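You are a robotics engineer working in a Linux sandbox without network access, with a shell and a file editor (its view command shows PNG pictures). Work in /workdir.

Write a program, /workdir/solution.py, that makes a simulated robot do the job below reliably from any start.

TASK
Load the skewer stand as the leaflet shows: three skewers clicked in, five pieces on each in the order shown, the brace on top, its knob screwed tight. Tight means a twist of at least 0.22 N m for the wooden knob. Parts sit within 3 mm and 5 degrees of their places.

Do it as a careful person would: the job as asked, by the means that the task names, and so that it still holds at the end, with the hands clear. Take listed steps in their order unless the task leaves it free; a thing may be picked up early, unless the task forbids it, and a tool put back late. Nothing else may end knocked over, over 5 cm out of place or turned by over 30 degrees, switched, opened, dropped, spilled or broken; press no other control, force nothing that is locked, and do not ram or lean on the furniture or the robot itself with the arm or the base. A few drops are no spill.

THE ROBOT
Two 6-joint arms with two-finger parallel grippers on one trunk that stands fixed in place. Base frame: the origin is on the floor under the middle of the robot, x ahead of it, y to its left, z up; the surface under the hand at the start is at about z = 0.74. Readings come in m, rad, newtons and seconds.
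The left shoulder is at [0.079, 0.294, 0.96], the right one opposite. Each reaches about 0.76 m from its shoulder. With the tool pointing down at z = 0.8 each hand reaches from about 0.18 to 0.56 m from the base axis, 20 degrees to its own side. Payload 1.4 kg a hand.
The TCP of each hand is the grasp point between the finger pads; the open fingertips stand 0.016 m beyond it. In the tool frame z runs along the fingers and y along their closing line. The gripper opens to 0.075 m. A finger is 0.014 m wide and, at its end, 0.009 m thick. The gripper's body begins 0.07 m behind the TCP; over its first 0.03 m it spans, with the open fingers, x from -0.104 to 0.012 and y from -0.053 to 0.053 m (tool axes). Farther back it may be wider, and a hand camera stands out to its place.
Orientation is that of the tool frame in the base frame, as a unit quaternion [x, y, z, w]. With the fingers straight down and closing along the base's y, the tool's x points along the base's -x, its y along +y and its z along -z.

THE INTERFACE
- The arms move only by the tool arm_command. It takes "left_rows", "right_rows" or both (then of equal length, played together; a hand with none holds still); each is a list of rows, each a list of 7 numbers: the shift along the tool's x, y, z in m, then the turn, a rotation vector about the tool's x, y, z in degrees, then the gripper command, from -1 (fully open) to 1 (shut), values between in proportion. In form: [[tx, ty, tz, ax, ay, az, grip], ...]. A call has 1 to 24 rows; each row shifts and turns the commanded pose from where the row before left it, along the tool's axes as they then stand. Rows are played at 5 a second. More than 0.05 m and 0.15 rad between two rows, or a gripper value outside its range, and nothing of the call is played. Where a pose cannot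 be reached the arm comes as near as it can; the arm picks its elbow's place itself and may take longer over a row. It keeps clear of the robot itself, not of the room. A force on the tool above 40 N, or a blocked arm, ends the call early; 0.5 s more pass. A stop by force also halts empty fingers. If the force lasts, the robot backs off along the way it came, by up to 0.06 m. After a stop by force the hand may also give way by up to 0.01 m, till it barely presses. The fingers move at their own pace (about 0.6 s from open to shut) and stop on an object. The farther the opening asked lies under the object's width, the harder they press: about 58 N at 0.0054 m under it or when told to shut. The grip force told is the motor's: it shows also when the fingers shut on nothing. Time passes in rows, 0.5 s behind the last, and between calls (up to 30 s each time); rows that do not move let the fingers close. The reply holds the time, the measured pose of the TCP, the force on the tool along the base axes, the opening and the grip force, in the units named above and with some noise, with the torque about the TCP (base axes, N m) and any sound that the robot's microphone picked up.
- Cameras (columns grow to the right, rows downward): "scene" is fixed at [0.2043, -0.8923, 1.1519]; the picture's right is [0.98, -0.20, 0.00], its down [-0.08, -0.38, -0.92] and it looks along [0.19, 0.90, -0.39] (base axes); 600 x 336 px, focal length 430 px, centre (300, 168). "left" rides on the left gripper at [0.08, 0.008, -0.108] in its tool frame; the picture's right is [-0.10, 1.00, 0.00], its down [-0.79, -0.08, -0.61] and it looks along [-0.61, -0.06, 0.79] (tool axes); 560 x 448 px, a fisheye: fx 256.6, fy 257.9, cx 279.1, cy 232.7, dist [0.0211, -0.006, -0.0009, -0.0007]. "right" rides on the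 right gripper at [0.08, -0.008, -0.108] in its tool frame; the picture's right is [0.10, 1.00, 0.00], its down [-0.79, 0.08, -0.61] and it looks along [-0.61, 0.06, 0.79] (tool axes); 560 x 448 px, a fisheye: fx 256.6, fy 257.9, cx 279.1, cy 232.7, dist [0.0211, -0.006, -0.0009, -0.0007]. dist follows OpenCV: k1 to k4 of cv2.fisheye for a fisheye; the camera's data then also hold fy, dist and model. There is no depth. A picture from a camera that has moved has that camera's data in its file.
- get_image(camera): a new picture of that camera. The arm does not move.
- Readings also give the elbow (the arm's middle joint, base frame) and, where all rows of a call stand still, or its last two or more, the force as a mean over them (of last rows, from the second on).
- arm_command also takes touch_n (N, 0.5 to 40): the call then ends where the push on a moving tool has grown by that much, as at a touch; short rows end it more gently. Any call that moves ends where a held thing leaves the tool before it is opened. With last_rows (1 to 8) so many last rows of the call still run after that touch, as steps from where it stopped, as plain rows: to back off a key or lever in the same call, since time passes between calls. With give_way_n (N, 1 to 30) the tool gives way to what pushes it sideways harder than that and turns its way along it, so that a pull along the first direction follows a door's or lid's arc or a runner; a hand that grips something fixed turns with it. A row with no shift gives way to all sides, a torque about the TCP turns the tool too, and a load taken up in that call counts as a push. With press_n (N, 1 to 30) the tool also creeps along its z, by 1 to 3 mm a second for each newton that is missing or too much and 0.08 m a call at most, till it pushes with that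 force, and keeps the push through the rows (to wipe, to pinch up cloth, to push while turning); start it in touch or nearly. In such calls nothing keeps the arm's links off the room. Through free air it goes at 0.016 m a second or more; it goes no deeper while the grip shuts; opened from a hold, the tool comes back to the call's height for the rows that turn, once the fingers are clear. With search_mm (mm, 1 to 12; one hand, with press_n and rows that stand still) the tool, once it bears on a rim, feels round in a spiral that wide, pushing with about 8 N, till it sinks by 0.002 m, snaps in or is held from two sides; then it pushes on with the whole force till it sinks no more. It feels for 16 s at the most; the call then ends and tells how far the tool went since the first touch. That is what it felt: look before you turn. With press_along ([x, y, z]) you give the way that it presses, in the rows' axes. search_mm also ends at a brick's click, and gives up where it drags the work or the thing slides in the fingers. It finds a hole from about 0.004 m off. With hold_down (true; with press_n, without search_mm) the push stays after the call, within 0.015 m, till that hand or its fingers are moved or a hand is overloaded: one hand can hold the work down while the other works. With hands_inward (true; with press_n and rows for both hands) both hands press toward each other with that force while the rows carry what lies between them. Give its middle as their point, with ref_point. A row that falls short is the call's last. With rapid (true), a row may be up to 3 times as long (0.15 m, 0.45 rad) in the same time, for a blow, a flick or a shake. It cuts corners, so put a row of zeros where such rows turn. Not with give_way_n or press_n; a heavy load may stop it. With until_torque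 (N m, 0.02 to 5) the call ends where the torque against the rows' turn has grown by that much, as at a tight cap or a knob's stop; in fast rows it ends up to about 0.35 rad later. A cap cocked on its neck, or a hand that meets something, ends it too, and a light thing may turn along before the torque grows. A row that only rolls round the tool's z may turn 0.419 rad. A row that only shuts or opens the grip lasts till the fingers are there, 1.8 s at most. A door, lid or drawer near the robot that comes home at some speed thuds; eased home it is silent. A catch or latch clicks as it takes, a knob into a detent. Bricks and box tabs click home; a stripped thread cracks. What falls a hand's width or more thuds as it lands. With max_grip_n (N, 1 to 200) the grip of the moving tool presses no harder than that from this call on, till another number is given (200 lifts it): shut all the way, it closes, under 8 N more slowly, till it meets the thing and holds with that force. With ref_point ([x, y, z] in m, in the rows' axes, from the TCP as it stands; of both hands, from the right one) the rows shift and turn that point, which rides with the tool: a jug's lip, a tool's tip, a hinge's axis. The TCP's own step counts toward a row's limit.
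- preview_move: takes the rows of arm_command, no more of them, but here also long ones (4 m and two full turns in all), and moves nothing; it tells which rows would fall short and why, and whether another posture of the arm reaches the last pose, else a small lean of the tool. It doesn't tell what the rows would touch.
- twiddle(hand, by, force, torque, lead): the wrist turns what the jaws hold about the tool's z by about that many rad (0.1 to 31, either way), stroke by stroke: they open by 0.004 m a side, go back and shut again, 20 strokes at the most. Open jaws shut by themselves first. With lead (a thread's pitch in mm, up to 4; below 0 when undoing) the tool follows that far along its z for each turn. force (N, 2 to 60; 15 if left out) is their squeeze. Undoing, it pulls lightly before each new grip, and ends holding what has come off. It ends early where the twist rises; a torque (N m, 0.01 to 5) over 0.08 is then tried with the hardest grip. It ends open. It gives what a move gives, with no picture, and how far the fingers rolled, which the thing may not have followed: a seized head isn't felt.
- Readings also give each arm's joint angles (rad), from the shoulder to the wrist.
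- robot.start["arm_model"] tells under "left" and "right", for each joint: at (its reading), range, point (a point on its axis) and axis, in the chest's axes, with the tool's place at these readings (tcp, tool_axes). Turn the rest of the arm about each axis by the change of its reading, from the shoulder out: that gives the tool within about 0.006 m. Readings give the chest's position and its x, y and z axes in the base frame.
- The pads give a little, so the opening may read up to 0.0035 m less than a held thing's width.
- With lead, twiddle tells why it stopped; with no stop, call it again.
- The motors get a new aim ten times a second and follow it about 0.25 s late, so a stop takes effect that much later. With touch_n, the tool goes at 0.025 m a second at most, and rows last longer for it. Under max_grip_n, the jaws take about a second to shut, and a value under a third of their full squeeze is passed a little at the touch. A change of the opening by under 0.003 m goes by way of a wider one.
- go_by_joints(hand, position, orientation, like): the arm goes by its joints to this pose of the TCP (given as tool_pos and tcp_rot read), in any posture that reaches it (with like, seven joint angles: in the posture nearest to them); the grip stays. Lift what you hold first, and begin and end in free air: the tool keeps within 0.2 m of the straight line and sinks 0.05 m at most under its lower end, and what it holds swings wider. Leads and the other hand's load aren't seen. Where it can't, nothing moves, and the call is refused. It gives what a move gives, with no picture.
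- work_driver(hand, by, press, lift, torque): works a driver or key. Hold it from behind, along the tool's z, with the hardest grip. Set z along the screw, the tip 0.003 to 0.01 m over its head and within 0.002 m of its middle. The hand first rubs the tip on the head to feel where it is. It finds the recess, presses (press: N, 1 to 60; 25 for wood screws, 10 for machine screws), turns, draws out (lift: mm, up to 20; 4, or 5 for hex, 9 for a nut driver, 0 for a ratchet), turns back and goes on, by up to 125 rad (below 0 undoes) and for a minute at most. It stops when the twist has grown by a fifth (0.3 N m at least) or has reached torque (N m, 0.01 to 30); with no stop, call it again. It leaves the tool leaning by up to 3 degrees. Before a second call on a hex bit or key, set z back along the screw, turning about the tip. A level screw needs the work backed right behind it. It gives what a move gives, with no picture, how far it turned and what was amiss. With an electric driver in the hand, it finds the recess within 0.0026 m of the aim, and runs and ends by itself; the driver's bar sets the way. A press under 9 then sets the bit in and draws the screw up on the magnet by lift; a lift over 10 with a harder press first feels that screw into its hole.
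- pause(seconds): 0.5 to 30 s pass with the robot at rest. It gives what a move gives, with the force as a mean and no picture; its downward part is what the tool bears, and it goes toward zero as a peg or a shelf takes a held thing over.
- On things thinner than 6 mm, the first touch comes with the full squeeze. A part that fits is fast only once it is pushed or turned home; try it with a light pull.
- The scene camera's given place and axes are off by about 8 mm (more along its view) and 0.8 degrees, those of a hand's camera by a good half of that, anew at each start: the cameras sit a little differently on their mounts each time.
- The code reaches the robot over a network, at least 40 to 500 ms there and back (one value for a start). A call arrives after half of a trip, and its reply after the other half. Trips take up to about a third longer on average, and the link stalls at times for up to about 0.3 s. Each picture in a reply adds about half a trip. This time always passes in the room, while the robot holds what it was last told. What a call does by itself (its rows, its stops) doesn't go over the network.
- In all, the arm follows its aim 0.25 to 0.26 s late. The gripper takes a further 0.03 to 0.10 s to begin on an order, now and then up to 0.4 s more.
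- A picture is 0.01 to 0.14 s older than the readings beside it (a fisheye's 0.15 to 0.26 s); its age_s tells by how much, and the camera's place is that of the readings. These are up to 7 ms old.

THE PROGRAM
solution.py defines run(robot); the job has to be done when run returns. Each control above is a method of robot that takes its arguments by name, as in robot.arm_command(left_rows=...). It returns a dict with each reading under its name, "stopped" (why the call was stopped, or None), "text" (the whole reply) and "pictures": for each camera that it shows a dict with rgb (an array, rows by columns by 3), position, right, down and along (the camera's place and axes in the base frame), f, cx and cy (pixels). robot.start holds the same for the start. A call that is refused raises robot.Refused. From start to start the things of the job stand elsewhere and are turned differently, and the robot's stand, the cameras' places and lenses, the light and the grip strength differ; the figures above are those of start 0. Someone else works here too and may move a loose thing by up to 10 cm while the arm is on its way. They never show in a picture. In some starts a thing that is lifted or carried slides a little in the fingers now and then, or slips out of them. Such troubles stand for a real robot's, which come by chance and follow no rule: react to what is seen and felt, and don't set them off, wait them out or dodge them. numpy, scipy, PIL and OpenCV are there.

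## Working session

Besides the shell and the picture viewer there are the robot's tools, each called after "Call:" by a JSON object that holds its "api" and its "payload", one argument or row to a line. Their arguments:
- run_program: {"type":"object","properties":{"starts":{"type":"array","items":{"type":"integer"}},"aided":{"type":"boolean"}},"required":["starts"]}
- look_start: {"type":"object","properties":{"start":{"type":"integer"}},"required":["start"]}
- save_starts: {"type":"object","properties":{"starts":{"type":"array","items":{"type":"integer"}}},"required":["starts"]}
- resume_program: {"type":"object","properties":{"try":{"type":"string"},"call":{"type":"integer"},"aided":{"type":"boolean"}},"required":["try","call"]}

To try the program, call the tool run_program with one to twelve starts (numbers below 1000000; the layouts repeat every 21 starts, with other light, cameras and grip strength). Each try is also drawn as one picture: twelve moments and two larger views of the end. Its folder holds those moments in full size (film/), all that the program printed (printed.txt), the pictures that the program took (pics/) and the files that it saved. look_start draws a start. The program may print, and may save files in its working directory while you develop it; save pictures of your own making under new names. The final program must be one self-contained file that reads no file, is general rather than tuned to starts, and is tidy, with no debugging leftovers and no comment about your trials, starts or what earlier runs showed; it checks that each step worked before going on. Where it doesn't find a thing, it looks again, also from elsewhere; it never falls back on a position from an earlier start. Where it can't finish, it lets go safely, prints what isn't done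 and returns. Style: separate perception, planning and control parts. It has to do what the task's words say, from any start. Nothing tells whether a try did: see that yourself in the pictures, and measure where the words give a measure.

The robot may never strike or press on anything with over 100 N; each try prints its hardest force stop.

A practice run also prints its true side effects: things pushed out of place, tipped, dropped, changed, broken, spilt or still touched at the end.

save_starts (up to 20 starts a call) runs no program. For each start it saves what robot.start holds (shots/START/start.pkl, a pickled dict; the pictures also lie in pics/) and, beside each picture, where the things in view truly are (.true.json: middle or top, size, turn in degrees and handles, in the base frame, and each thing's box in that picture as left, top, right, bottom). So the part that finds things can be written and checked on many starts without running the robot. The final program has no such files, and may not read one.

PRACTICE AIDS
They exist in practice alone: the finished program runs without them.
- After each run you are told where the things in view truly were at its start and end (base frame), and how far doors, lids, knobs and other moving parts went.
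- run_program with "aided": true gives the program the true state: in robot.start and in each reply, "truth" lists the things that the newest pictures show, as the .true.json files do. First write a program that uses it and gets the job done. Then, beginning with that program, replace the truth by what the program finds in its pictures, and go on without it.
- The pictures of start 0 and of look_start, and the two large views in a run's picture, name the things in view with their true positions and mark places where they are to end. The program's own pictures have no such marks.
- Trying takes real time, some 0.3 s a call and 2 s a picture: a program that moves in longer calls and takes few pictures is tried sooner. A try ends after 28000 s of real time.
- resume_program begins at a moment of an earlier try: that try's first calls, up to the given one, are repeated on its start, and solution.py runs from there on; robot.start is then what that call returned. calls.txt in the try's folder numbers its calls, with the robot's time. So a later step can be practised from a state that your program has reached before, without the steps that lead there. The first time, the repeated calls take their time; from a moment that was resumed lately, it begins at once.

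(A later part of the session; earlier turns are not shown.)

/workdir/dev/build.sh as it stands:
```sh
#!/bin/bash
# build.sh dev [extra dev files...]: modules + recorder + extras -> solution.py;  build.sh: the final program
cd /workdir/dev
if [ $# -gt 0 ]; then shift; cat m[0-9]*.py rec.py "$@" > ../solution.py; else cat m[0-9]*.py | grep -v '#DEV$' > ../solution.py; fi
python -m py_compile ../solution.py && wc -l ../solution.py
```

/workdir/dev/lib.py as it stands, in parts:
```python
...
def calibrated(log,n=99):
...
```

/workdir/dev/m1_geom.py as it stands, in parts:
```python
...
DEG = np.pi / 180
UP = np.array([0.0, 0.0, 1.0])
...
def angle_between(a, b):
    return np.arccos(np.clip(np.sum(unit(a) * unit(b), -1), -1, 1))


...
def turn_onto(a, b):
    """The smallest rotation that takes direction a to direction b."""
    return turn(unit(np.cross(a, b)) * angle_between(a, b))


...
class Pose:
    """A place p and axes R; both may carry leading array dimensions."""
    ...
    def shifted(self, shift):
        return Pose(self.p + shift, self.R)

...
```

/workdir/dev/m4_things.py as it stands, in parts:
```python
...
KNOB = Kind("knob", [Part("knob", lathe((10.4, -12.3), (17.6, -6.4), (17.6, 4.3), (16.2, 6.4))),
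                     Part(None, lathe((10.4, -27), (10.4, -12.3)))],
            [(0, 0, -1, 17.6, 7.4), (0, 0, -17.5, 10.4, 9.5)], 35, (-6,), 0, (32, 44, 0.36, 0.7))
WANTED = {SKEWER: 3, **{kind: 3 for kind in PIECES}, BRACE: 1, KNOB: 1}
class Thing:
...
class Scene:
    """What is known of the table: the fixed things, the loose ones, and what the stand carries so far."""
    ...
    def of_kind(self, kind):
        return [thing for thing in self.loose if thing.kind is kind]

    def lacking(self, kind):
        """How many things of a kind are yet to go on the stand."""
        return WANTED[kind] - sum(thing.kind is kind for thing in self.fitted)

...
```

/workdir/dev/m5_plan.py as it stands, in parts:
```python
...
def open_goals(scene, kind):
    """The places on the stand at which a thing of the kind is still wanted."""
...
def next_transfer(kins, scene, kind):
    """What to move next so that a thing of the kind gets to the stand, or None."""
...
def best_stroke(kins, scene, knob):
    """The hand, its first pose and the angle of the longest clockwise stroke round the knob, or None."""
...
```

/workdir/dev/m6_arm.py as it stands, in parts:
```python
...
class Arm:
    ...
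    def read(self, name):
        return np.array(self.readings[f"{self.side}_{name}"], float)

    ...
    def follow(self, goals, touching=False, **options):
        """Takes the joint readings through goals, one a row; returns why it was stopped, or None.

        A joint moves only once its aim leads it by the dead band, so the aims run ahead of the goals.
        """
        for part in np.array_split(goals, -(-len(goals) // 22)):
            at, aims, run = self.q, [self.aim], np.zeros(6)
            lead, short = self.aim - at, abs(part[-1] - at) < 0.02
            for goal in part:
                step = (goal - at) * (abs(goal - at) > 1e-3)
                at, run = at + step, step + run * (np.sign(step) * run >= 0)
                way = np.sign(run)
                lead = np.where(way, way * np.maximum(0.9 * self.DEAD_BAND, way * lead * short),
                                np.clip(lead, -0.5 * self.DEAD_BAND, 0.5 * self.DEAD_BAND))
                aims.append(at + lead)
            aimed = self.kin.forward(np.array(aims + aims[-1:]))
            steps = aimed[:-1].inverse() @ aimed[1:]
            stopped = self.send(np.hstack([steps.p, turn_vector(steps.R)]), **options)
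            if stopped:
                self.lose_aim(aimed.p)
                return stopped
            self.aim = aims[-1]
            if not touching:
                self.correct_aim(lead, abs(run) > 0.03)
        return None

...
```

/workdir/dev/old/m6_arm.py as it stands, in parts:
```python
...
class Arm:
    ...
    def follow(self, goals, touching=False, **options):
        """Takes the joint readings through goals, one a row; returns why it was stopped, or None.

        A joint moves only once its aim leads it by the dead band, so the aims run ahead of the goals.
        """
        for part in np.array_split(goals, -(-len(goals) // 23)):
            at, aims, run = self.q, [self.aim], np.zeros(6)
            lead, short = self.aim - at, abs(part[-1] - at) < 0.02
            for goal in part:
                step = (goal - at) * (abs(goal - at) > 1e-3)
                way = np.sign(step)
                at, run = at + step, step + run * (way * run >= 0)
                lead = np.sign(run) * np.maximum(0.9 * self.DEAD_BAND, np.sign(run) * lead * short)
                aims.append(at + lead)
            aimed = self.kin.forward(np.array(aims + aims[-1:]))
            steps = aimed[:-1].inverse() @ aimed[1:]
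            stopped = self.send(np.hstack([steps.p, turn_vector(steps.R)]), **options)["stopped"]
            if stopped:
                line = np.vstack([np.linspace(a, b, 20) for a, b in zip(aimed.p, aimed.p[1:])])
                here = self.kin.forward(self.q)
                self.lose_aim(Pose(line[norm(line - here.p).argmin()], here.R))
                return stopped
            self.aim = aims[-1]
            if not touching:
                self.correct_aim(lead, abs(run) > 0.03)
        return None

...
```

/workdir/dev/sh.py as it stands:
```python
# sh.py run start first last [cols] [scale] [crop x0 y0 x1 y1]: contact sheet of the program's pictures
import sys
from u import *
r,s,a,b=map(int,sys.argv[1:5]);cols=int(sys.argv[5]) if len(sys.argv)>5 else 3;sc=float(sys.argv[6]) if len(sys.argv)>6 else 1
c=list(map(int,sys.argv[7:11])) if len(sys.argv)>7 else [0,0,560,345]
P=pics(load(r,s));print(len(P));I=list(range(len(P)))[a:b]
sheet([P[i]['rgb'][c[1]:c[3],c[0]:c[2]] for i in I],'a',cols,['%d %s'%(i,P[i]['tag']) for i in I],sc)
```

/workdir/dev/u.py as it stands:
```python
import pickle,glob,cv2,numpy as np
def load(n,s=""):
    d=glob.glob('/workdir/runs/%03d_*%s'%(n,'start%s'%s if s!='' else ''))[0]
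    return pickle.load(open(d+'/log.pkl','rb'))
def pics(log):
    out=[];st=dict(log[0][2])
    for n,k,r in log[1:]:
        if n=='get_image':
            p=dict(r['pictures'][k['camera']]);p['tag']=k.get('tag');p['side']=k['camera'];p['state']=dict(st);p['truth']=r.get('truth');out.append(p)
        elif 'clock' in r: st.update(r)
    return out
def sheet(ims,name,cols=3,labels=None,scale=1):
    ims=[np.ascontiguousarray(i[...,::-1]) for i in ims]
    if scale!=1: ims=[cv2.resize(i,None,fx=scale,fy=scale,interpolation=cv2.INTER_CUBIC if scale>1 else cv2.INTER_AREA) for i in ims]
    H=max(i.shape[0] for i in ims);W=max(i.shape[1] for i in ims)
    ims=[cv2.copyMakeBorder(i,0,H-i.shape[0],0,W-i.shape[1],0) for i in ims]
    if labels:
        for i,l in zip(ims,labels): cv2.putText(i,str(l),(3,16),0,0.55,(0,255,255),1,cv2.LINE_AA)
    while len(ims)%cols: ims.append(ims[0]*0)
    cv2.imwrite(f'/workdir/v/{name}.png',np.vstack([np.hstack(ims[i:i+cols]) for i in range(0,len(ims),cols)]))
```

```bash
cd /workdir/dev; python - <<'E'
s=open('m6_arm.py').read()
a=s.index("                way = np.sign(run)\n");b=s.index("                aims.append(at + lead)")
s=s[:a]+"                lead = np.sign(run) * np.maximum(0.9 * self.DEAD_BAND, np.sign(run) * lead * short)\n"+s[b:]
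open('m6_arm.py','w').write(s)
E
cat > t23.py <<'E'
# offline: scene from a survey log, then the planner through the whole job
from lib import *
import sys
def dry(K,S,verbose=True):
    out=[]
    for step in range(40):
        kind=next((k for k in WANTED if S.lacking(k)),None)
        if kind is None: break
        t=time.time()
        tr=next_transfer(K,S,kind) if S.of_kind(kind) else None
        if tr is None:
            out.append('NONE:'+kind.name);print('NONE',kind.name,[th.pose.p for th in S.of_kind(kind)])
            for g in open_goals(S,kind): S.fitted.append(Thing(kind,g.seat))
            continue
        if verbose: print(tr.thing.kind.name,tr.side,tr.thing.pose.p,'->',tr.end.p,'cost %.2f tilt %.0f hold %.0f'%(tr.cost,angle_between(tr.grasp.axis,-UP)/DEG,np.arcsin(-tr.hold.R[2,0])/DEG),'STAGE' if tr.goal.seat is None else '','%.1fs'%(time.time()-t),flush=True)
        out.append('%s%s%d/%.1f'%('*'*(tr.goal.seat is None),tr.side[0],round(np.arcsin(-tr.hold.R[2,0])/DEG),tr.cost))
        S.loose.remove(tr.thing)
        if tr.goal.seat is None: S.loose.append(Thing(tr.thing.kind,rested(tr.thing.kind,tr.end) if 'rested' in globals() else Pose(tr.end.p,turn_onto(tr.end.axis,UP)@tr.end.R)))
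        else: S.fitted.append(Thing(kind,tr.goal.seat.shifted(0.0075*UP*(kind is KNOB))))
    b=best_stroke(K,S,(S.stand@S.fitted[-1].pose).p)
    out.append('stroke %s'%(b and (b[0],round(angle_between(b[1].axis,-UP)/DEG),round(b[2],1)),))
    return out
if __name__=='__main__':
    log=load(int(sys.argv[1]),sys.argv[2]);t=time.time()
    K,M,res,V=calibrated(log,12);print('calib %.0f'%(time.time()-t));t=time.time()
    S=Scene(V[:12],*res);print('scene %.0f'%(time.time()-t),{k.name:len(S.of_kind(k)) for k in WANTED})
    print(' '.join(dry(K,S)))
E
python t23.py 12 0 & python t23.py 7 2 > /tmp/b.txt; wait; cat /tmp/b.txt
```

```text
calib 17
    new pork [424.681 214.511 763.846] tilt 0 score 1.01
    new pickle [413.949  33.608 749.248] tilt 0 score 0.95
    new onion [516.585 -69.363 748.46 ] tilt 0 score 1.10
    new pickle [492.535 174.48  760.605] tilt 0 score 1.06
    new sausage [429.407  87.13  761.151] tilt 0 score 1.01
    new onion [545.118 170.034 755.551] tilt 21 score 0.96
    new pineapple [460.374 281.918 751.295] tilt 0 score 1.05
    new pork [378.112 281.562 754.245] tilt 0 score 1.02
    new sausage [436.309 153.801 761.932] tilt 0 score 1.01
    new pork [496.544  91.243 763.719] tilt 0 score 1.07
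    new pickle [324.44  237.135 759.933] tilt 0 score 0.98
    new pineapple [513.743 269.012 757.459] tilt 29 score 1.05
    new sausage [524.416  35.997 756.201] tilt 19 score 0.95
    new pineapple [203.922 290.063 749.772] tilt 0 score 1.06
    new onion [264.481 314.235 748.621] tilt 5 score 1.05
    new knob [ 498.039 -215.713  766.858] tilt 0 score 0.99
scene 15 {'skewer': 3, 'onion': 3, 'pork': 3, 'pickle': 3, 'sausage': 3, 'pineapple': 3, 'brace': 1, 'knob': 1}
skewer right [ 0.443 -0.331  0.774] -> [ 0.391 -0.06   0.771] cost 0.04 tilt 10 hold 10  1.4s
skewer right [ 0.437 -0.442  0.774] -> [ 0.392 -0.171  0.771] cost 0.04 tilt 10 hold 10  1.0s
skewer right [ 0.44  -0.386  0.774] -> [ 0.295 -0.116  0.771] cost 0.05 tilt 10 hold 10  0.6s
onion right [ 0.517 -0.069  0.748] -> [ 0.392 -0.171  0.856] cost 1.45 tilt 18 hold 18  1.3s
onion left [0.545 0.17  0.756] -> [ 0.391 -0.06   0.841] cost 1.47 tilt 13 hold 32  0.5s
onion left [0.264 0.314 0.749] -> [ 0.295 -0.116  0.841] cost 1.51 tilt 25 hold 25  0.3s
pork left [0.425 0.215 0.764] -> [ 0.391 -0.06   0.836] cost 1.05 tilt 32 hold 32  2.2s
pork left [0.378 0.282 0.754] -> [ 0.295 -0.116  0.836] cost 1.16 tilt 25 hold 25  1.2s
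pork right [0.497 0.091 0.764] -> [ 0.392 -0.171  0.836] cost 1.30 tilt 38 hold 38  0.4s
pickle left [0.493 0.174 0.761] -> [ 0.391 -0.06   0.84 ] cost 0.60 tilt 25 hold 25  1.2s
pickle left [0.414 0.034 0.749] -> [ 0.295 -0.116  0.84 ] cost 0.70 tilt 25 hold 25  0.8s
pickle right [0.324 0.237 0.76 ] -> [ 0.392 -0.171  0.84 ] cost 0.89 tilt 38 hold 38  0.4s
sausage right [0.524 0.036 0.756] -> [ 0.391 -0.06   0.85 ] cost 0.32 tilt 36 hold 18  4.6s
sausage right [0.429 0.087 0.761] -> [ 0.392 -0.171  0.85 ] cost 0.40 tilt 25 hold 25  3.0s
sausage left [0.436 0.154 0.762] -> [ 0.295 -0.116  0.85 ] cost 0.41 tilt 25 hold 25  1.3s
pineapple left [0.514 0.269 0.757] -> [ 0.391 -0.06   0.872] cost 0.59 tilt 38 hold 25  1.1s
pineapple left [0.204 0.29  0.75 ] -> [ 0.295 -0.116  0.872] cost 0.91 tilt 10 hold -10  0.4s
pineapple left [0.46  0.282 0.751] -> [ 0.392 -0.171  0.872] cost 1.16 tilt 44 hold 44  0.1s
brace right [ 0.294 -0.376  0.766] -> [ 0.359 -0.115  0.896] cost 0.06 tilt 10 hold 10  0.3s
knob right [ 0.498 -0.216  0.767] -> [ 0.359 -0.115  0.944] cost 0.10 tilt 10 hold 10  0.3s
r10/0.0 r10/0.0 r10/0.0 r18/1.5 l32/1.5 l25/1.5 l32/1.0 l25/1.2 r38/1.3 l25/0.6 l25/0.7 r38/0.9 r18/0.3 r25/0.4 l25/0.4 l25/0.6 l-10/0.9 l44/1.2 r10/0.1 r10/0.1 stroke ('right', 0, np.float64(3.5))
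calib 12
    new pickle [456.604 223.463 760.258] tilt 0 score 1.03
    new pineapple [332.1    21.492 751.072] tilt 0 score 1.08
    new onion [365.963 190.097 760.536] tilt 0 score 0.98
    new onion [549.144 155.605 759.819] tilt 0 score 1.11
    new sausage [570.93   61.749 751.648] tilt 0 score 0.96
    new sausage [526.819 209.997 761.866] tilt 0 score 1.11
    new pork [509.858 308.241 758.535] tilt 24 score 0.88
    new pickle [634.444  70.099 754.856] tilt 29 score 0.96
    new pork [634.341 -43.647 753.321] tilt 0 score 0.97
    new onion [685.495 193.554 748.2  ] tilt 0 score 0.99
    new sausage [667.65  332.291 751.181] tilt 0 score 0.92
    new pineapple [310.294 258.898 750.629] tilt 0 score 0.95
    new pork [315.741 313.548 754.587] tilt 0 score 0.82
    new pineapple [420.71  315.858 753.463] tilt 11 score 0.92
    new pickle [527.237 352.962 749.493] tilt 0 score 1.05
    new knob [ 456.484 -470.386  766.72 ] tilt 0 score 0.95
scene 14 {'skewer': 3, 'onion': 3, 'pork': 3, 'pickle': 3, 'sausage': 3, 'pineapple': 3, 'brace': 1, 'knob': 1}
skewer right [ 0.576 -0.343  0.774] -> [ 0.501 -0.137  0.77 ] cost 0.25 tilt 25 hold 25  0.8s
skewer right [ 0.577 -0.289  0.774] -> [ 0.504 -0.026  0.77 ] cost 0.25 tilt 25 hold 25  0.5s
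skewer right [ 0.575 -0.399  0.774] -> [ 0.406 -0.079  0.77 ] cost 0.26 tilt 25 hold 25  0.3s
onion left [0.549 0.156 0.76 ] -> [ 0.406 -0.079  0.84 ] cost 1.41 tilt 32 hold 32  0.7s
onion right [0.366 0.19  0.761] -> [ 0.501 -0.137  0.84 ] cost 1.50 tilt 32 hold 32  0.5s
onion left [0.685 0.194 0.748] -> [ 0.504 -0.026  0.84 ] cost 2.41 tilt 44 hold 44  0.1s
pork left [0.316 0.314 0.755] -> [ 0.504 -0.026  0.836] cost 1.25 tilt 38 hold 38  1.0s
pork left [0.51  0.308 0.759] -> [ 0.406 -0.079  0.836] cost 1.25 tilt 9 hold 32  0.6s
NONE pork [array([ 0.634, -0.044,  0.753])]
pickle left [0.527 0.353 0.749] -> [ 0.406 -0.079  0.84 ] cost 0.74 tilt 32 hold 32  0.7s
pickle right [0.457 0.223 0.76 ] -> [ 0.501 -0.137  0.84 ] cost 1.38 tilt 44 hold 44  0.4s
pickle left [0.634 0.07  0.755] -> [ 0.504 -0.026  0.84 ] cost 3.58 tilt 36 hold 57  0.1s
sausage left [0.527 0.21  0.762] -> [ 0.504 -0.026  0.85 ] cost 0.74 tilt 38 hold 38  1.0s
sausage left [0.571 0.062 0.752] -> [ 0.406 -0.079  0.85 ] cost 0.89 tilt 32 hold 32  0.5s
sausage left [0.668 0.332 0.751] -> [ 0.501 -0.137  0.886] cost 1.93 tilt 50 hold 50  0.1s
pineapple right [0.332 0.021 0.751] -> [ 0.501 -0.137  0.871] cost 0.30 tilt 18 hold 18  1.6s
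pineapple left [0.421 0.316 0.753] -> [ 0.504 -0.026  0.871] cost 0.76 tilt 36 hold 38  0.5s
pineapple left [0.31  0.259 0.751] -> [ 0.406 -0.079  0.871] cost 0.97 tilt 25 hold 25  0.1s
brace right [ 0.429 -0.34   0.766] -> [ 0.47  -0.081  0.895] cost 0.16 tilt 17 hold 18  0.2s
knob right [ 0.456 -0.47   0.767] -> [ 0.47  -0.081  0.944] cost 0.29 tilt 25 hold 25  0.2s
r25/0.3 r25/0.3 r25/0.3 l32/1.4 r32/1.5 l44/2.4 l38/1.2 l32/1.3 NONE:pork l32/0.7 r44/1.4 l57/3.6 l38/0.7 l32/0.9 l50/1.9 r18/0.3 l38/0.8 l25/1.0 r18/0.2 r25/0.3 stroke ('right', 15, np.float64(2.4))
```

```bash
cd /workdir/dev; ./build.sh dev
```

```text
2002 ../solution.py
```

Call:
{"api": "run_program", "payload": {
  "starts": [0,7],
  "aided": true
}}

```text
start 0: the program ran to its end; ended at 755 s after 409 calls; force stops 0; side effects: none; picture: runs/018_start0/film.png
truly, at the start (base frame, m): skewer stand middle [0.365, -0.12, 0.831], turned -90.0 degrees; three-armed brace middle [0.282, -0.38, 0.773], turned -94.0 degrees; red onion piece middle [0.273, 0.31, 0.749], turned -139.0 degrees; red onion piece middle [0.554, 0.164, 0.754], turned 95.0 degrees; red onion piece middle [0.523, -0.075, 0.749], turned 141.0 degrees; pork cube middle [0.387, 0.277, 0.753], turned -17.0 degrees; pork cube middle [0.504, 0.086, 0.763], turned -90.0 degrees; pork cube middle [0.433, 0.21, 0.763], turned -72.0 degrees; pickle chunk middle [0.332, 0.233, 0.759], turned 105.0 degrees; pickle chunk middle [0.421, 0.028, 0.749], turned 18.0 degrees; pickle chunk middle [0.501, 0.169, 0.759], turned -7.0 degrees; smoked sausage chunk middle [0.532, 0.03, 0.756], turned -173.0 degrees; smoked sausage chunk middle [0.436, 0.083, 0.761], turned 81.0 degrees; smoked sausage chunk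 middle [0.444, 0.149, 0.761], turned -100.0 degrees; pineapple chunk middle [0.213, 0.287, 0.75], turned 79.0 degrees; pineapple chunk middle [0.469, 0.277, 0.75], turned -141.0 degrees
truly, at the end (base frame, m): skewer stand middle [0.365, -0.12, 0.831], turned -90.0 degrees; three-armed brace middle [0.282, -0.38, 0.773], turned -94.0 degrees; red onion piece middle [0.302, -0.12, 0.779], turned -83.0 degrees; red onion piece middle [0.396, -0.064, 0.779], turned 17.0 degrees; red onion piece middle [0.396, -0.177, 0.779], turned 60.0 degrees; pork cube middle [0.302, -0.12, 0.802], turned -106.0 degrees; pork cube middle [0.397, -0.176, 0.802], turned -56.0 degrees; pork cube middle [0.397, -0.066, 0.802], turned -134.0 degrees; pickle chunk middle [0.302, -0.12, 0.825], turned 29.0 degrees; pickle chunk middle [0.396, -0.176, 0.825], turned -58.0 degrees; pickle chunk middle [0.397, -0.064, 0.825], turned -22.0 degrees; smoked sausage chunk middle [0.532, 0.03, 0.756], turned -173.0 degrees; smoked sausage chunk middle [0.397, -0.176, 0.846], turned 65.0 degrees; smoked sausage chunk middle [0.302, -0.12, 0.846], turned -153.0 degrees; pineapple chunk middle [0.213, 0.287, 0.75], turned 79.0 degrees; pineapple chunk middle [0.469, 0.277, 0.75], turned -141.0 degrees
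ss [ 4.1  -1.39] height 21.4 lean 2.0
      aim [2.31 1.08] twist 0.0 height 6.9
      aim [1.13 0.62] twist 0.0 height 7.8
      aim [0.48 0.9 ] twist 0.0 height 7.9
      aim [-1.1   0.05] twist 0.0 height 8.3
      aim [2.07 0.23] twist 0.0 height 8.0
      aim [1.28 0.73] twist 0.0 height 8.1
    in hand [ 0.03  0.25 -0.02] [-1.    0.5   0.21] agree 0.82
    stand [-0.04 -0.86  0.65] [-0.27  0.12 -0.25] agree 0.80
    miss [ 1.08 -0.91] height 9.2 lean 1.7
      aim [ 1.08 -0.91] twist 0.0 height 9.2
      aim [0.54 0.43] twist 0.0 height 9.7
    dipped 3.6 off [-1.21 -1.2 ] F [-1.  -0.3 -0.6]
    lowered 75.8 of 79.0 off [0.49 2.25] F [0.7 0.8 0.4] gap 30.0
    stand [ 0.65 -0.5   1.22] [-0.13  0.09 -1.06] agree 0.79
    shows 0.71527606
[363 680s] sausage left [436.38 154.08 761.84] to [ 295.48 -115.39  850.  ] cost 0.42 tilt 25 hold 25
    afresh [-0.39 -0.9  -0.71] tilt 2 agree 0.87 against 0.86
    examine [-0.29 -0.92 -0.79] tilt 2 agree 0.86
    at [ 1.57 -0.55  1.36] [-0.4  -1.11 -0.78] agree 0.86 err [-1.    0.11  1.11]
    gap 30.1 held [-0.59  0.54  1.41]
    in hand [ 1.49 -0.57 -0.98] [-0.59 -0.35 -0.11] agree 0.88
    stand [-2.21 -3.06  2.41] [-0.34  0.2   0.24] agree 0.78
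    miss [ 0.55 -3.23] height 22.1 lean 0.6
      aim [ 1.31 -2.65] twist 0.0 height 3.7
      aim [-0.78  0.75] twist 0.0 height 5.9
      aim [-0.63  0.5 ] twist 0.0 height 6.1
    in hand [ 0.22  0.05 -0.34] [ 0.06  0.22 -0.58] agree 0.90
    stand [-2.58 -3.6   3.1 ] [-0.51  0.26  0.55] agree 0.74
    miss [-0.78 -0.21] height 5.6 lean 0.3
      aim [-0.78 -0.21] twist 0.0 height 5.6
    dipped 2.3 off [ 1.54 -0.11] F [-1.1 -0.4 -0.8]
    lowered 75.3 of 79.0 off [ 0.69 -1.56] F [ 0.2 -0.2  0.2] gap 30.1
    stand [-0.93 -2.94  3.34] [-0.4   0.28 -0.5 ] agree 0.75
    shows 0.6396249
    new sausage [524.42  40.14 755.16] tilt 90 score 0.83
Setback with the sausage: no way to take it
Setback with the sausage: no way to take it
Setback with the sausage: no way to take it
Setback with the sausage: no way to take it
Setback with the sausage: no way to take it
Setback with the sausage: no way to take it
Setback with the sausage: no way to take it
Setback with the sausage: no way to take it
Setback with the sausage: no way to take it
Setback with the sausage: no way to take it
Setback with the sausage: no way to take it
Setback with the sausage: no way to take it
Giving up: no way to take it
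Not done: 1 x sausage, 3 x pineapple, 1 x brace, 1 x knob, tightening the knob

start 7: the program ran to its end; ended at 1207 s after 725 calls; force stops 0; side effects: none; picture: runs/018_start7/film.png
truly, at the start (base frame, m): skewer stand middle [0.421, -0.121, 0.831], turned -90.0 degrees; three-armed brace middle [0.418, -0.525, 0.751], turned -10.0 degrees; red onion piece middle [0.247, 0.058, 0.749], turned 78.0 degrees; red onion piece middle [0.566, 0.167, 0.759], turned -105.0 degrees; red onion piece middle [0.535, 0.289, 0.749], turned -139.0 degrees; pork cube middle [0.473, 0.102, 0.763], turned -150.0 degrees; pork cube middle [0.573, 0.072, 0.763], turned -86.0 degrees; pork cube middle [0.504, 0.226, 0.763], turned -179.0 degrees; pickle chunk middle [0.516, 0.03, 0.754], turned 50.0 degrees; pickle chunk middle [0.245, 0.288, 0.749], turned 129.0 degrees; pickle chunk middle [0.344, 0.276, 0.749], turned 39.0 degrees; smoked sausage chunk middle [0.563, -0.159, 0.751], turned 86.0 degrees; smoked sausage chunk middle [0.301, 0.186, 0.761], turned 87.0 degrees; smoked sausage chunk middle [0.656, 0.13, 0.751], turned 11.0 degrees; pineapple chunk middle [0.451, 0.304, 0.75], turned -44.0 degrees; pineapple chunk middle [0.577, 0.003, 0.75], turned 44.0 degrees
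truly, at the end (base frame, m): skewer stand middle [0.421, -0.121, 0.831], turned -90.0 degrees; three-armed brace middle [0.429, -0.135, 0.902], turned 30.0 degrees; red onion piece middle [0.453, -0.177, 0.779], turned 64.0 degrees; red onion piece middle [0.453, -0.065, 0.779], turned -124.0 degrees; red onion piece middle [0.358, -0.121, 0.779], turned -127.0 degrees; pork cube middle [0.453, -0.178, 0.802], turned -149.0 degrees; pork cube middle [0.453, -0.066, 0.802], turned -134.0 degrees; pork cube middle [0.358, -0.12, 0.802], turned 108.0 degrees; pickle chunk middle [0.454, -0.066, 0.825], turned 79.0 degrees; pickle chunk middle [0.453, -0.177, 0.825], turned 78.0 degrees; pickle chunk middle [0.357, -0.121, 0.825], turned 40.0 degrees; smoked sausage chunk middle [0.453, -0.177, 0.846], turned 78.0 degrees; smoked sausage chunk middle [0.356, -0.122, 0.846], turned 43.0 degrees; smoked sausage chunk middle [0.452, -0.065, 0.846], turned 3.0 degrees; pineapple chunk middle [0.455, -0.176, 0.867], turned -61.0 degrees; pineapple chunk middle [0.454, -0.066, 0.867], turned 44.0 degrees
ee 0.87
    stand [-1.72  2.5  -0.16] [-0.05 -0.04 -0.64] agree 0.63
    miss [-0.8   1.92] height 19.9 lean 1.3
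      aim [0.05 0.82] twist 0.0 height 8.7
      aim [-0.76  0.02] twist 0.0 height 8.9
      aim [-0.25  0.77] twist 0.0 height 9.0
      aim [0.18 0.5 ] twist 0.0 height 9.0
    in hand [ 0.22 -0.01 -0.4 ] [0.15 0.58 0.16] agree 0.68
    stand [-0.65  1.43  0.2 ] [-0.07 -0.18 -0.88] agree 0.60
    miss [1.08 0.11] height 8.9 lean 0.3
      aim [1.08 0.11] twist 0.0 height 8.9
      aim [0.07 1.04] twist 0.0 height 8.7
      aim [-0.56 -0.82] twist 0.0 height 8.5
      aim [-1.14  1.64] twist 0.0 height 9.1
      aim [-0.21  0.92] twist 0.0 height 8.2
      aim [-0.39  0.12] twist 0.0 height 8.4
    dipped 5.1 off [ 0.71 -0.71] F [-1.2  0.4  0.8]
    thread: below mouth 5.1 then 4.8 [-1.6 -1.9 -0.1]
    stand [-0.04 -0.27  1.05] [-0.09 -0.17  0.04] agree 0.49
    shows 0.83881134
    stand [1.32 1.62 0.69] [ 0.2  -0.45 -0.84] agree 0.52
[633] tighten right angle 2.62 tilt 15 [ 438.6  -118.76  944.68]
    stroke [ 437.81 -117.98  203.51] F [-2.8 -2.3 -0.1] M [ 0.34 -0.23  0.05]
    stroke [ 436.56 -116.63  208.95] F [-1.6 -1.9 -0.5] M [0.   0.   0.04]
    stroke [ 437.26 -117.63  206.89] F [-1.3 -1.3  0.8] M [-0.04 -0.09  0.06]
    stroke [ 436.75 -116.87  206.53] F [-1.3 -1.1  0. ] M [ 0.01 -0.01  0.03]
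    stroke [ 436.2  -116.79  206.33] F [-1.5 -1.1 -0.2] M [ 0.03 -0.02  0.07]
    stroke [ 436.79 -117.55  206.68] F [-0.6 -0.5  0.5] M [-0.26  0.31  0.  ]
    stroke [ 436.98 -116.81  205.32] F [-1.6 -0.6  0.6] M [ 0.01 -0.06  0.02]
    stroke [ 436.93 -116.01  204.36] F [-3.2 -2.2  0.5] M [ 0.34 -0.31  0.02]
    stroke [ 436.69 -116.17  204.31] F [-2.4 -1.7  0. ] M [ 0.16 -0.21  0.03]
    stroke [ 436.64 -117.07  203.65] F [0.  0.3 0.7] M [-0.19  0.25  0.04]
    stroke [ 436.57 -117.18  203.05] F [-0.6 -0.6  0.7] M [-0.16  0.22  0.04]
    stroke [ 436.18 -115.81  202.54] F [ 0.  -1.   0.3] M [ 0.09 -0.03  0.02]
    stroke [ 436.91 -117.    201.59] F [-2.2 -0.1 -0.1] M [-0.03 -0.03  0.05]
    > 715 stopped in row 8 (right hand): the torque grew by the amount asked; the commanded pose is now the measured one
    stroke [ 434.78 -117.83  201.18] F [-0.4 -1.3  1.2] M [ 0.42 -0.17 -0.09]
      twist 0.19 [ 0.26 -0.09  0.1 ] az 69.8
      twist 0.26 [ 0.18 -0.03  0.17] az 69.6
      twist 0.29 [ 0.14 -0.04  0.2 ] az 69.4
      twist 0.38 [0.1  0.   0.29] az 68.7
      twist 0.43 [ 0.06 -0.02  0.34] az 67.7
The stand is loaded and its knob is tight.
```

View /workdir/runs/018_start7/film.png

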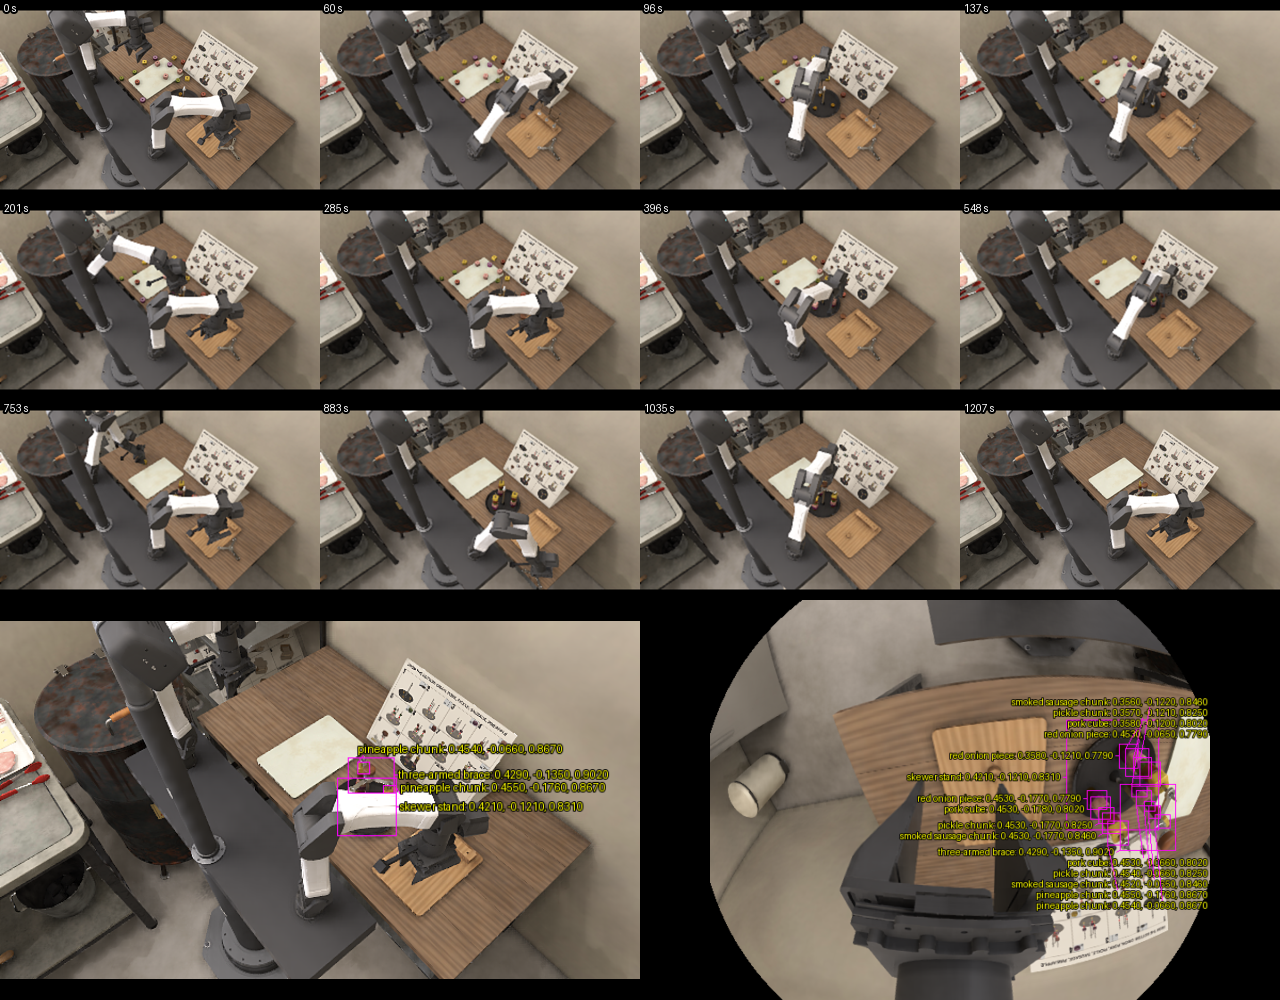

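```bash
cd /workdir; grep -v "aim \[" runs/018_start7/printed.txt | grep -E "^\[|Setb|gone|new|>|lowered|dipped|thread|survey|pulled" | cut -c1-150 | sed -n 17,140p
```

```text
survey 24 stand [ 438.89 -119.69  740.  ] {'skewer': 3, 'onion': 3, 'pork': 3, 'pickle': 3, 'sausage': 3, 'pineapple': 3, 'brace': 1, 'knob': 1}
[24 28s] skewer right [ 544.37 -323.04  774.5 ] to [470.33 -63.94 770.5 ] cost 0.15 tilt 18 hold 18
    > 69 heard: snap
    dipped 5.1 off [6.61 3.22] F [-1.4  0.   3.2]
    lowered 5.5 of 28.0 off [10.24  6.42] F [-0.6 -0.6  9.1] gap 4.7
[73 108s] skewer right [ 544.67 -378.56  774.5 ] to [ 471.44 -174.79  770.5 ] cost 0.21 tilt 18 hold 18
    dipped 1.9 off [0.91 0.9 ] F [-0.7  0.   0.4]
    > 93 heard: snap
    lowered 15.0 of 28.0 off [1.15 0.52] F [-0.2  1.3  9.8] gap 4.6
[96 141s] skewer right [ 544.63 -433.3   774.5 ] to [ 374.89 -120.33  770.5 ] cost 0.25 tilt 25 hold 25
    dipped 4.9 off [-0.2   0.82] F [ 0.8  0.4 -0.1]
    > 119 heard: snap
    lowered 13.0 of 28.0 off [2.91 1.97] F [-3.4 -2.  12.5] gap 4.7
[122 177s] onion left [550.5  291.11 749.15] to [ 374.89 -120.33  840.5 ] cost 1.54 tilt 32 hold 32
    dipped 3.9 off [-1.33  0.15] F [-0.3 -0.4  0.5]
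    lowered 83.3 of 86.0 off [-0.67  0.23] F [0.8 0.6 0.7] gap 34.4
[146 220s] onion right [263.95  59.32 748.91] to [ 471.44 -174.79  840.5 ] cost 1.60 tilt 10 hold 10
Setback with the onion: it can't be put there as it is held
[160 249s] onion right [309.69  69.55 760.05] to [ 471.44 -174.79  855.5 ] cost 1.37 tilt 18 hold 18
    dipped 7.0 off [-0.54 -0.58] F [-1.2 -0.3 -0.5]
    lowered 70.1 of 71.0 off [ 0.73 -0.19] F [ 0.3 -0.1  0.4] gap 33.9
[179 278s] onion left [581.74 169.   759.55] to [470.33 -63.94 840.5 ] cost 1.64 tilt 38 hold 38
    dipped 11.0 off [0.3  0.61] F [-1.6  1.3 -0.9]
    lowered 91.1 of 86.0 off [-1.   -0.84] F [-0.2  0.4  0.3] gap 34.3
[199 313s] pork left [520.34 227.78 763.37] to [ 374.89 -120.33  836.  ] cost 1.10 tilt 32 hold 32
    dipped 5.6 off [-0.12 -0.55] F [-1.1  0.4 -0.9]
    lowered 93.8 of 95.0 off [-0.46 -0.84] F [-0.6 -0.2  0.3] gap 29.8
[222 350s] pork right [490.4  103.55 762.83] to [ 471.44 -174.79  836.  ] cost 1.19 tilt 38 hold 38
    dipped 3.4 off [-0.32 -1.54] F [-0.6  0.1  0.2]
    > 249 stopped in row 4 (right hand): the force on the tool changed by as much as was asked; the commanded pose now l
    lowered 32.5 of 95.0 off [ 0.29 -0.6 ] F [-0.1 -0.1 -0.7] gap 29.7
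    > 250 heard: thud
[252 396s] pork left [589.66  74.07 763.27] to [470.33 -63.94 836.  ] cost 1.21 tilt 38 hold 38
    dipped 3.3 off [-0.28 -0.19] F [-1.   1.4 -0.4]
    lowered 90.7 of 95.0 off [ 0.32 -0.9 ] F [ 0.1  0.8 -0.6] gap 29.4
[275 433s] pickle left [532.43  32.13 754.17] to [470.33 -63.94 840.  ] cost 0.90 tilt 23 hold 38
    dipped -2.1 off [-0.37  0.63] F [0.9 0.1 1.1]
    lowered 79.8 of 87.0 off [ 0.46 -0.18] F [ 0.4 -0.4  0. ] gap 28.4
[293 464s] pickle left [359.39 277.33 749.41] to [ 374.89 -120.33  840.  ] cost 0.92 tilt 32 hold 32
    dipped 11.3 off [1.47 0.79] F [-1.   1.7 -0.6]
    lowered 92.3 of 87.0 off [0.16 1.41] F [0.  0.7 0. ] gap 28.3
[311 494s] pickle right [261.62 289.74 748.26] to [ 471.44 -174.79  840.  ] cost 1.16 tilt 44 hold 44
    dipped 5.9 off [-1.15 -0.07] F [-1.2 -0.9  0. ]
    lowered 83.1 of 87.0 off [0.99 0.43] F [1.2 0.2 0.8] gap 28.3
[333 534s] sausage right [ 580.22 -156.97  752.19] to [ 471.44 -174.79  850.  ] cost 0.42 tilt 25 hold 25
    dipped 2.4 off [-0.1  -0.84] F [-0.3 -0.2  0.1]
    lowered 74.0 of 79.0 off [1.91 1.23] F [ 1.2 -0.1  0.8] gap 30.3
[351 568s] sausage right [318.2  187.24 761.76] to [ 374.89 -120.33  850.  ] cost 0.45 tilt 25 hold 25
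    dipped 6.0 off [-0.8  -1.04] F [ 0.1 -0.2  1. ]
    lowered 80.5 of 79.0 off [0.54 1.8 ] F [0.5 1.  0.8] gap 30.2
[369 601s] sausage left [673.09 132.04 751.48] to [470.33 -63.94 850.  ] cost 1.36 tilt 44 hold 44
    gone pineapple [468.09 305.95 749.69]
    dipped 1.2 off [0.64 0.3 ] F [-0.6  0.2 -0.7]
    lowered 74.8 of 79.0 off [ 0.89 -1.02] F [ 0.3 -0.6  0.8] gap 30.3
[393 640s] pineapple left [653.36 203.08 750.79] to [ 374.89 -120.33  871.5 ] cost 0.72 tilt 38 hold 38
    dipped 1.5 off [-0.05  0.28] F [-0.1 -0.5  0.3]
    lowered 52.5 of 56.0 off [-0.97  0.86] F [-0.1 -1.3  0. ] gap 29.7
[412 670s] pineapple left [594.16   4.8  750.34] to [470.33 -63.94 871.5 ] cost 0.81 tilt 38 hold 38
    dipped 0.6 off [0.78 0.69] F [-0.2  0.1 -0.2]
    > 430 stopped in row 2 (left hand): the force on the tool changed by as much as was asked; the commanded pose now li
    lowered -0.1 of 56.0 off [0.2 1.2] F [-1.4  1.4 -0.5] gap 29.8
    dipped 0.8 off [-0.41  0.01] F [-2.7  1.5  0.7]
    lowered 57.6 of 56.0 off [-1.74  2.87] F [-0.6 -0.6  0.1] gap 29.8
    new pineapple [467.23 289.54 754.22] tilt 20 score 0.74
[460 738s] pineapple left [467.23 289.54 754.22] to [ 471.44 -174.79  878.5 ] cost 1.62 tilt 32 hold 50
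Setback with the pineapple: it lies otherwise than it seemed
[463 745s] pineapple left [466.43 308.22 752.35] to [ 471.44 -174.79  878.5 ] cost 1.56 tilt 50 hold 50
    dipped 3.5 off [-0.58  0.07] F [0.1 1.1 0.1]
    lowered 48.9 of 49.0 off [-0.66  0.15] F [0.1 0.1 0.7] gap 29.8
[486 777s] brace right [ 439.08 -506.75  743.83] to [ 438.89 -119.69  895.5 ] cost 0.14 tilt 12 hold 18
    dipped -2.5 off [ 0.27 -0.12] F [-1.3 -1.3  2.8]
    > 517 stopped in row 2 (right hand): the force on the tool changed by as much as was asked; the commanded pose now l
    lowered 1.7 of 31.5 off [-3.38 -1.05] F [ 0.  -1.3 -1.1] gap 27.2
    dipped -2.8 off [ 0.26 -0.39] F [-2.6 -2.1  1.6]
    > 527 stopped in row 2 (right hand): the force on the tool changed by as much as was asked; the commanded pose now l
    lowered -3.3 of 31.5 off [-0.18 -1.19] F [-2.1 -1.2 -1.9] gap 27.2
    dipped -3.4 off [0.35 1.31] F [-1.3 -0.6  3.7]
    > 534 stopped in row 2 (right hand): the force on the tool changed by as much as was asked; the commanded pose now l
    lowered -3.2 of 31.5 off [-1.14  0.29] F [-1.1 -0.1  0.5] gap 27.2
    dipped -3.4 off [ 1.17 -0.13] F [-0.6  0.1  1.9]
    > 542 stopped in row 2 (right hand): the force on the tool changed by as much as was asked; the commanded pose now l
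    lowered -3.3 of 31.5 off [ 0.65 -0.9 ] F [-2.3 -0.7 -0.1] gap 27.2
    dipped -2.0 off [0.47 1.02] F [-1.6 -0.4  2.1]
    > 551 stopped in row 2 (right hand): the force on the tool changed by as much as was asked; the commanded pose now l
    lowered -1.6 of 31.5 off [-0.61  0.09] F [ 0.1 -0.5 -0.4] gap 27.2
    dipped -1.9 off [ 1.1  -0.57] F [-0.7 -1.3  4.3]
    > 561 stopped in row 2 (right hand): the force on the tool changed by as much as was asked; the commanded pose now l
    lowered -1.8 of 31.5 off [-1.07 -0.16] F [-0.9  1.4  0.5] gap 27.2
Setback with the brace: it doesn't go on
    > 566 stopped in row 5 (right hand): the force on the tool changed by as much as was asked; the commanded pose now l
[568 886s] brace right [ 274.58 -557.96  742.26] to [ 438.89 -119.69  895.5 ] cost 0.13 tilt 18 hold 18
    dipped -1.0 off [1.59 0.46] F [-0.7 -1.1  2. ]
    > 585 stopped in row 3 (right hand): the force on the tool changed by as much as was asked; the commanded pose now l
    lowered -1.6 of 31.5 off [1.42 0.38] F [-1.9 -0.3 -1.3] gap 27.0
    dipped 7.5 off [-2.64 -0.61] F [-2. -1. -1.]
    lowered 25.8 of 31.5 off [-1.89 -1.13] F [-0.3 -0.3  4.8] gap 27.0
[606 935s] knob right [ 460.75 -271.13  766.79] to [ 438.89 -119.69  944.  ] cost 0.31 tilt 25 hold 25
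    dipped 5.1 off [ 0.71 -0.71] F [-1.2  0.4  0.8]
    thread: below mouth 5.1 then 4.8 [-1.6 -1.9 -0.1]
[633] tighten right angle 2.62 tilt 15 [ 438.6  -118.76  944.68]
    > 715 stopped in row 8 (right hand): the torque grew by the amount asked; the commanded pose is now the measured one
```

```bash
cd /workdir; sed -n 18,85p runs/018_start7/printed.txt | cut -c1-130; cd dev; python sh.py 18 7 12 24 4 0.7
```

```text
[24 28s] skewer right [ 544.37 -323.04  774.5 ] to [470.33 -63.94 770.5 ] cost 0.15 tilt 18 hold 18
    examine [-1.07  0.04 -0.68] tilt 1 agree 0.85
    at [ 1.32 -1.05  1.18] [-0.31  0.96  0.01] agree 0.90 err [-0.57 -0.66  0.95]
    gap 4.4 held [2.35 0.18 0.29]
    in hand [-0.21  0.23  0.12] [0.48 2.46 0.06] agree 0.79
    stand [-0.01  0.19  0.51] [-0.36  0.29  0.06] agree 0.71
    miss [3.53 6.16] height 22.6 lean 2.6
      aim [3.48 2.79] twist 0.0 height 7.7
      aim [3.2  1.98] twist 0.0 height 7.3
      aim [2.24 2.09] twist 0.0 height 7.9
      aim [2.72 2.25] twist 0.0 height 7.7
      aim [2.28 2.  ] twist 0.0 height 7.9
      aim [2.65 1.36] twist 0.0 height 7.9
    in hand [-0.53 -0.13  0.12] [-0.13  0.5   0.14] agree 0.76
    stand [1.52 0.73 0.31] [-0.17  0.23 -0.19] agree 0.67
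    miss [4.24 2.19] height 8.1 lean 1.4
      aim [4.24 2.19] twist 0.0 height 8.1
      aim [4.3  2.22] twist 0.0 height 7.6
      aim [3.71 1.69] twist 0.0 height 8.1
      aim [3.62 1.84] twist 0.0 height 8.1
      aim [3.85 1.11] twist 0.0 height 8.4
      aim [2.69 2.4 ] twist 0.0 height 7.6
    in hand [-0.09  0.24  0.08] [0.25 0.61 0.08] agree 0.79
    stand [ 1.13  1.51 -0.22] [-0.09  0.29 -0.11] agree 0.68
    miss [3.98 2.44] height 8.1 lean 1.7
      aim [3.98 2.44] twist 0.0 height 8.1
      aim [1.6  1.74] twist 0.0 height 8.5
      aim [0.36 1.16] twist 0.0 height 9.1
      aim [-0.26  0.81] twist 0.0 height 9.2
      aim [0.73 0.51] twist 0.0 height 9.1
      aim [0.64 0.67] twist 0.0 height 9.1
    in hand [0.01 0.14 0.09] [0.13 1.79 0.07] agree 0.82
    stand [2.34 1.41 0.75] [-0.06  0.1  -0.05] agree 0.68
    miss [3.88 2.55] height 8.1 lean 2.7
      aim [3.88 2.55] twist 0.0 height 8.1
      aim [3.35 2.25] twist 0.0 height 7.4
      aim [2.66 1.22] twist 0.0 height 7.8
      aim [-0.11 -0.34] twist 0.0 height 8.0
    in hand [ 0.29 -0.03  0.09] [0.04 2.3  0.1 ] agree 0.78
    stand [2.   1.76 0.31] [-0.02  0.17 -0.05] agree 0.70
    miss [3.81 2.47] height 8.4 lean 4.2
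      aim [-6.95 -4.83] twist 0.0 height 8.6
      aim [-8.91 -4.25] twist 0.0 height 9.0
      aim [-7.52 -4.75] twist 0.0 height 8.4
      aim [-8.29 -3.42] twist 0.0 height 8.4
      aim [-7.7  -3.73] twist 0.0 height 8.3
      aim [-6.77 -4.17] twist 0.0 height 8.6
    > 69 heard: snap
    dipped 5.1 off [6.61 3.22] F [-1.4  0.   3.2]
    lowered 5.5 of 28.0 off [10.24  6.42] F [-0.6 -0.6  9.1] gap 4.7
    stand [ 0.25 -0.57  0.48] [-0.35  0.41 -0.19] agree 0.77
    shows [ 0.25  0.33 -0.19] [ 0.27 -0.25 -0.12] agree 0.82
[73 108s] skewer right [ 544.67 -378.56  774.5 ] to [ 471.44 -174.79  770.5 ] cost 0.21 tilt 18 hold 18
    examine [-0.84 -1.86  0.03] tilt 0 agree 0.56
    at [-0.03 -0.5   1.49] [-0.21  0.36  0.14] agree 0.73 err [-1.75  1.42 -1.27]
    gap 4.7 held [-0.87 -1.49 -0.72]
    in hand [ 0.64  0.09 -0.12] [ 0.09 -0.14 -0.1 ] agree 0.73
    stand [-0.33  0.2   0.06] [-0.46  0.22 -0.14] agree 0.80
    miss [ 3.42 -0.19] height 15.4 lean 0.7
      aim [ 3.42 -0.19] twist 0.0 height 15.4
      aim [1.28 0.05] twist 0.0 height 15.7
      aim [-1.25  1.19] twist 0.0 height 15.4
      aim [0.87 0.85] twist 0.0 height 7.5
      aim [-0.64  0.22] twist 0.0 height 8.1
    in hand [ 0.49 -0.03 -0.09] [-0.08 -0.29 -0.05] agree 0.71
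    stand [ 1.45 -0.76  0.72] [-0.35  0.18 -0.28] agree 0.80
    miss [ 0.94 -0.98] height 7.4 lean 0.6
      aim [ 0.94 -0.98] twist 0.0 height 7.4
151
```

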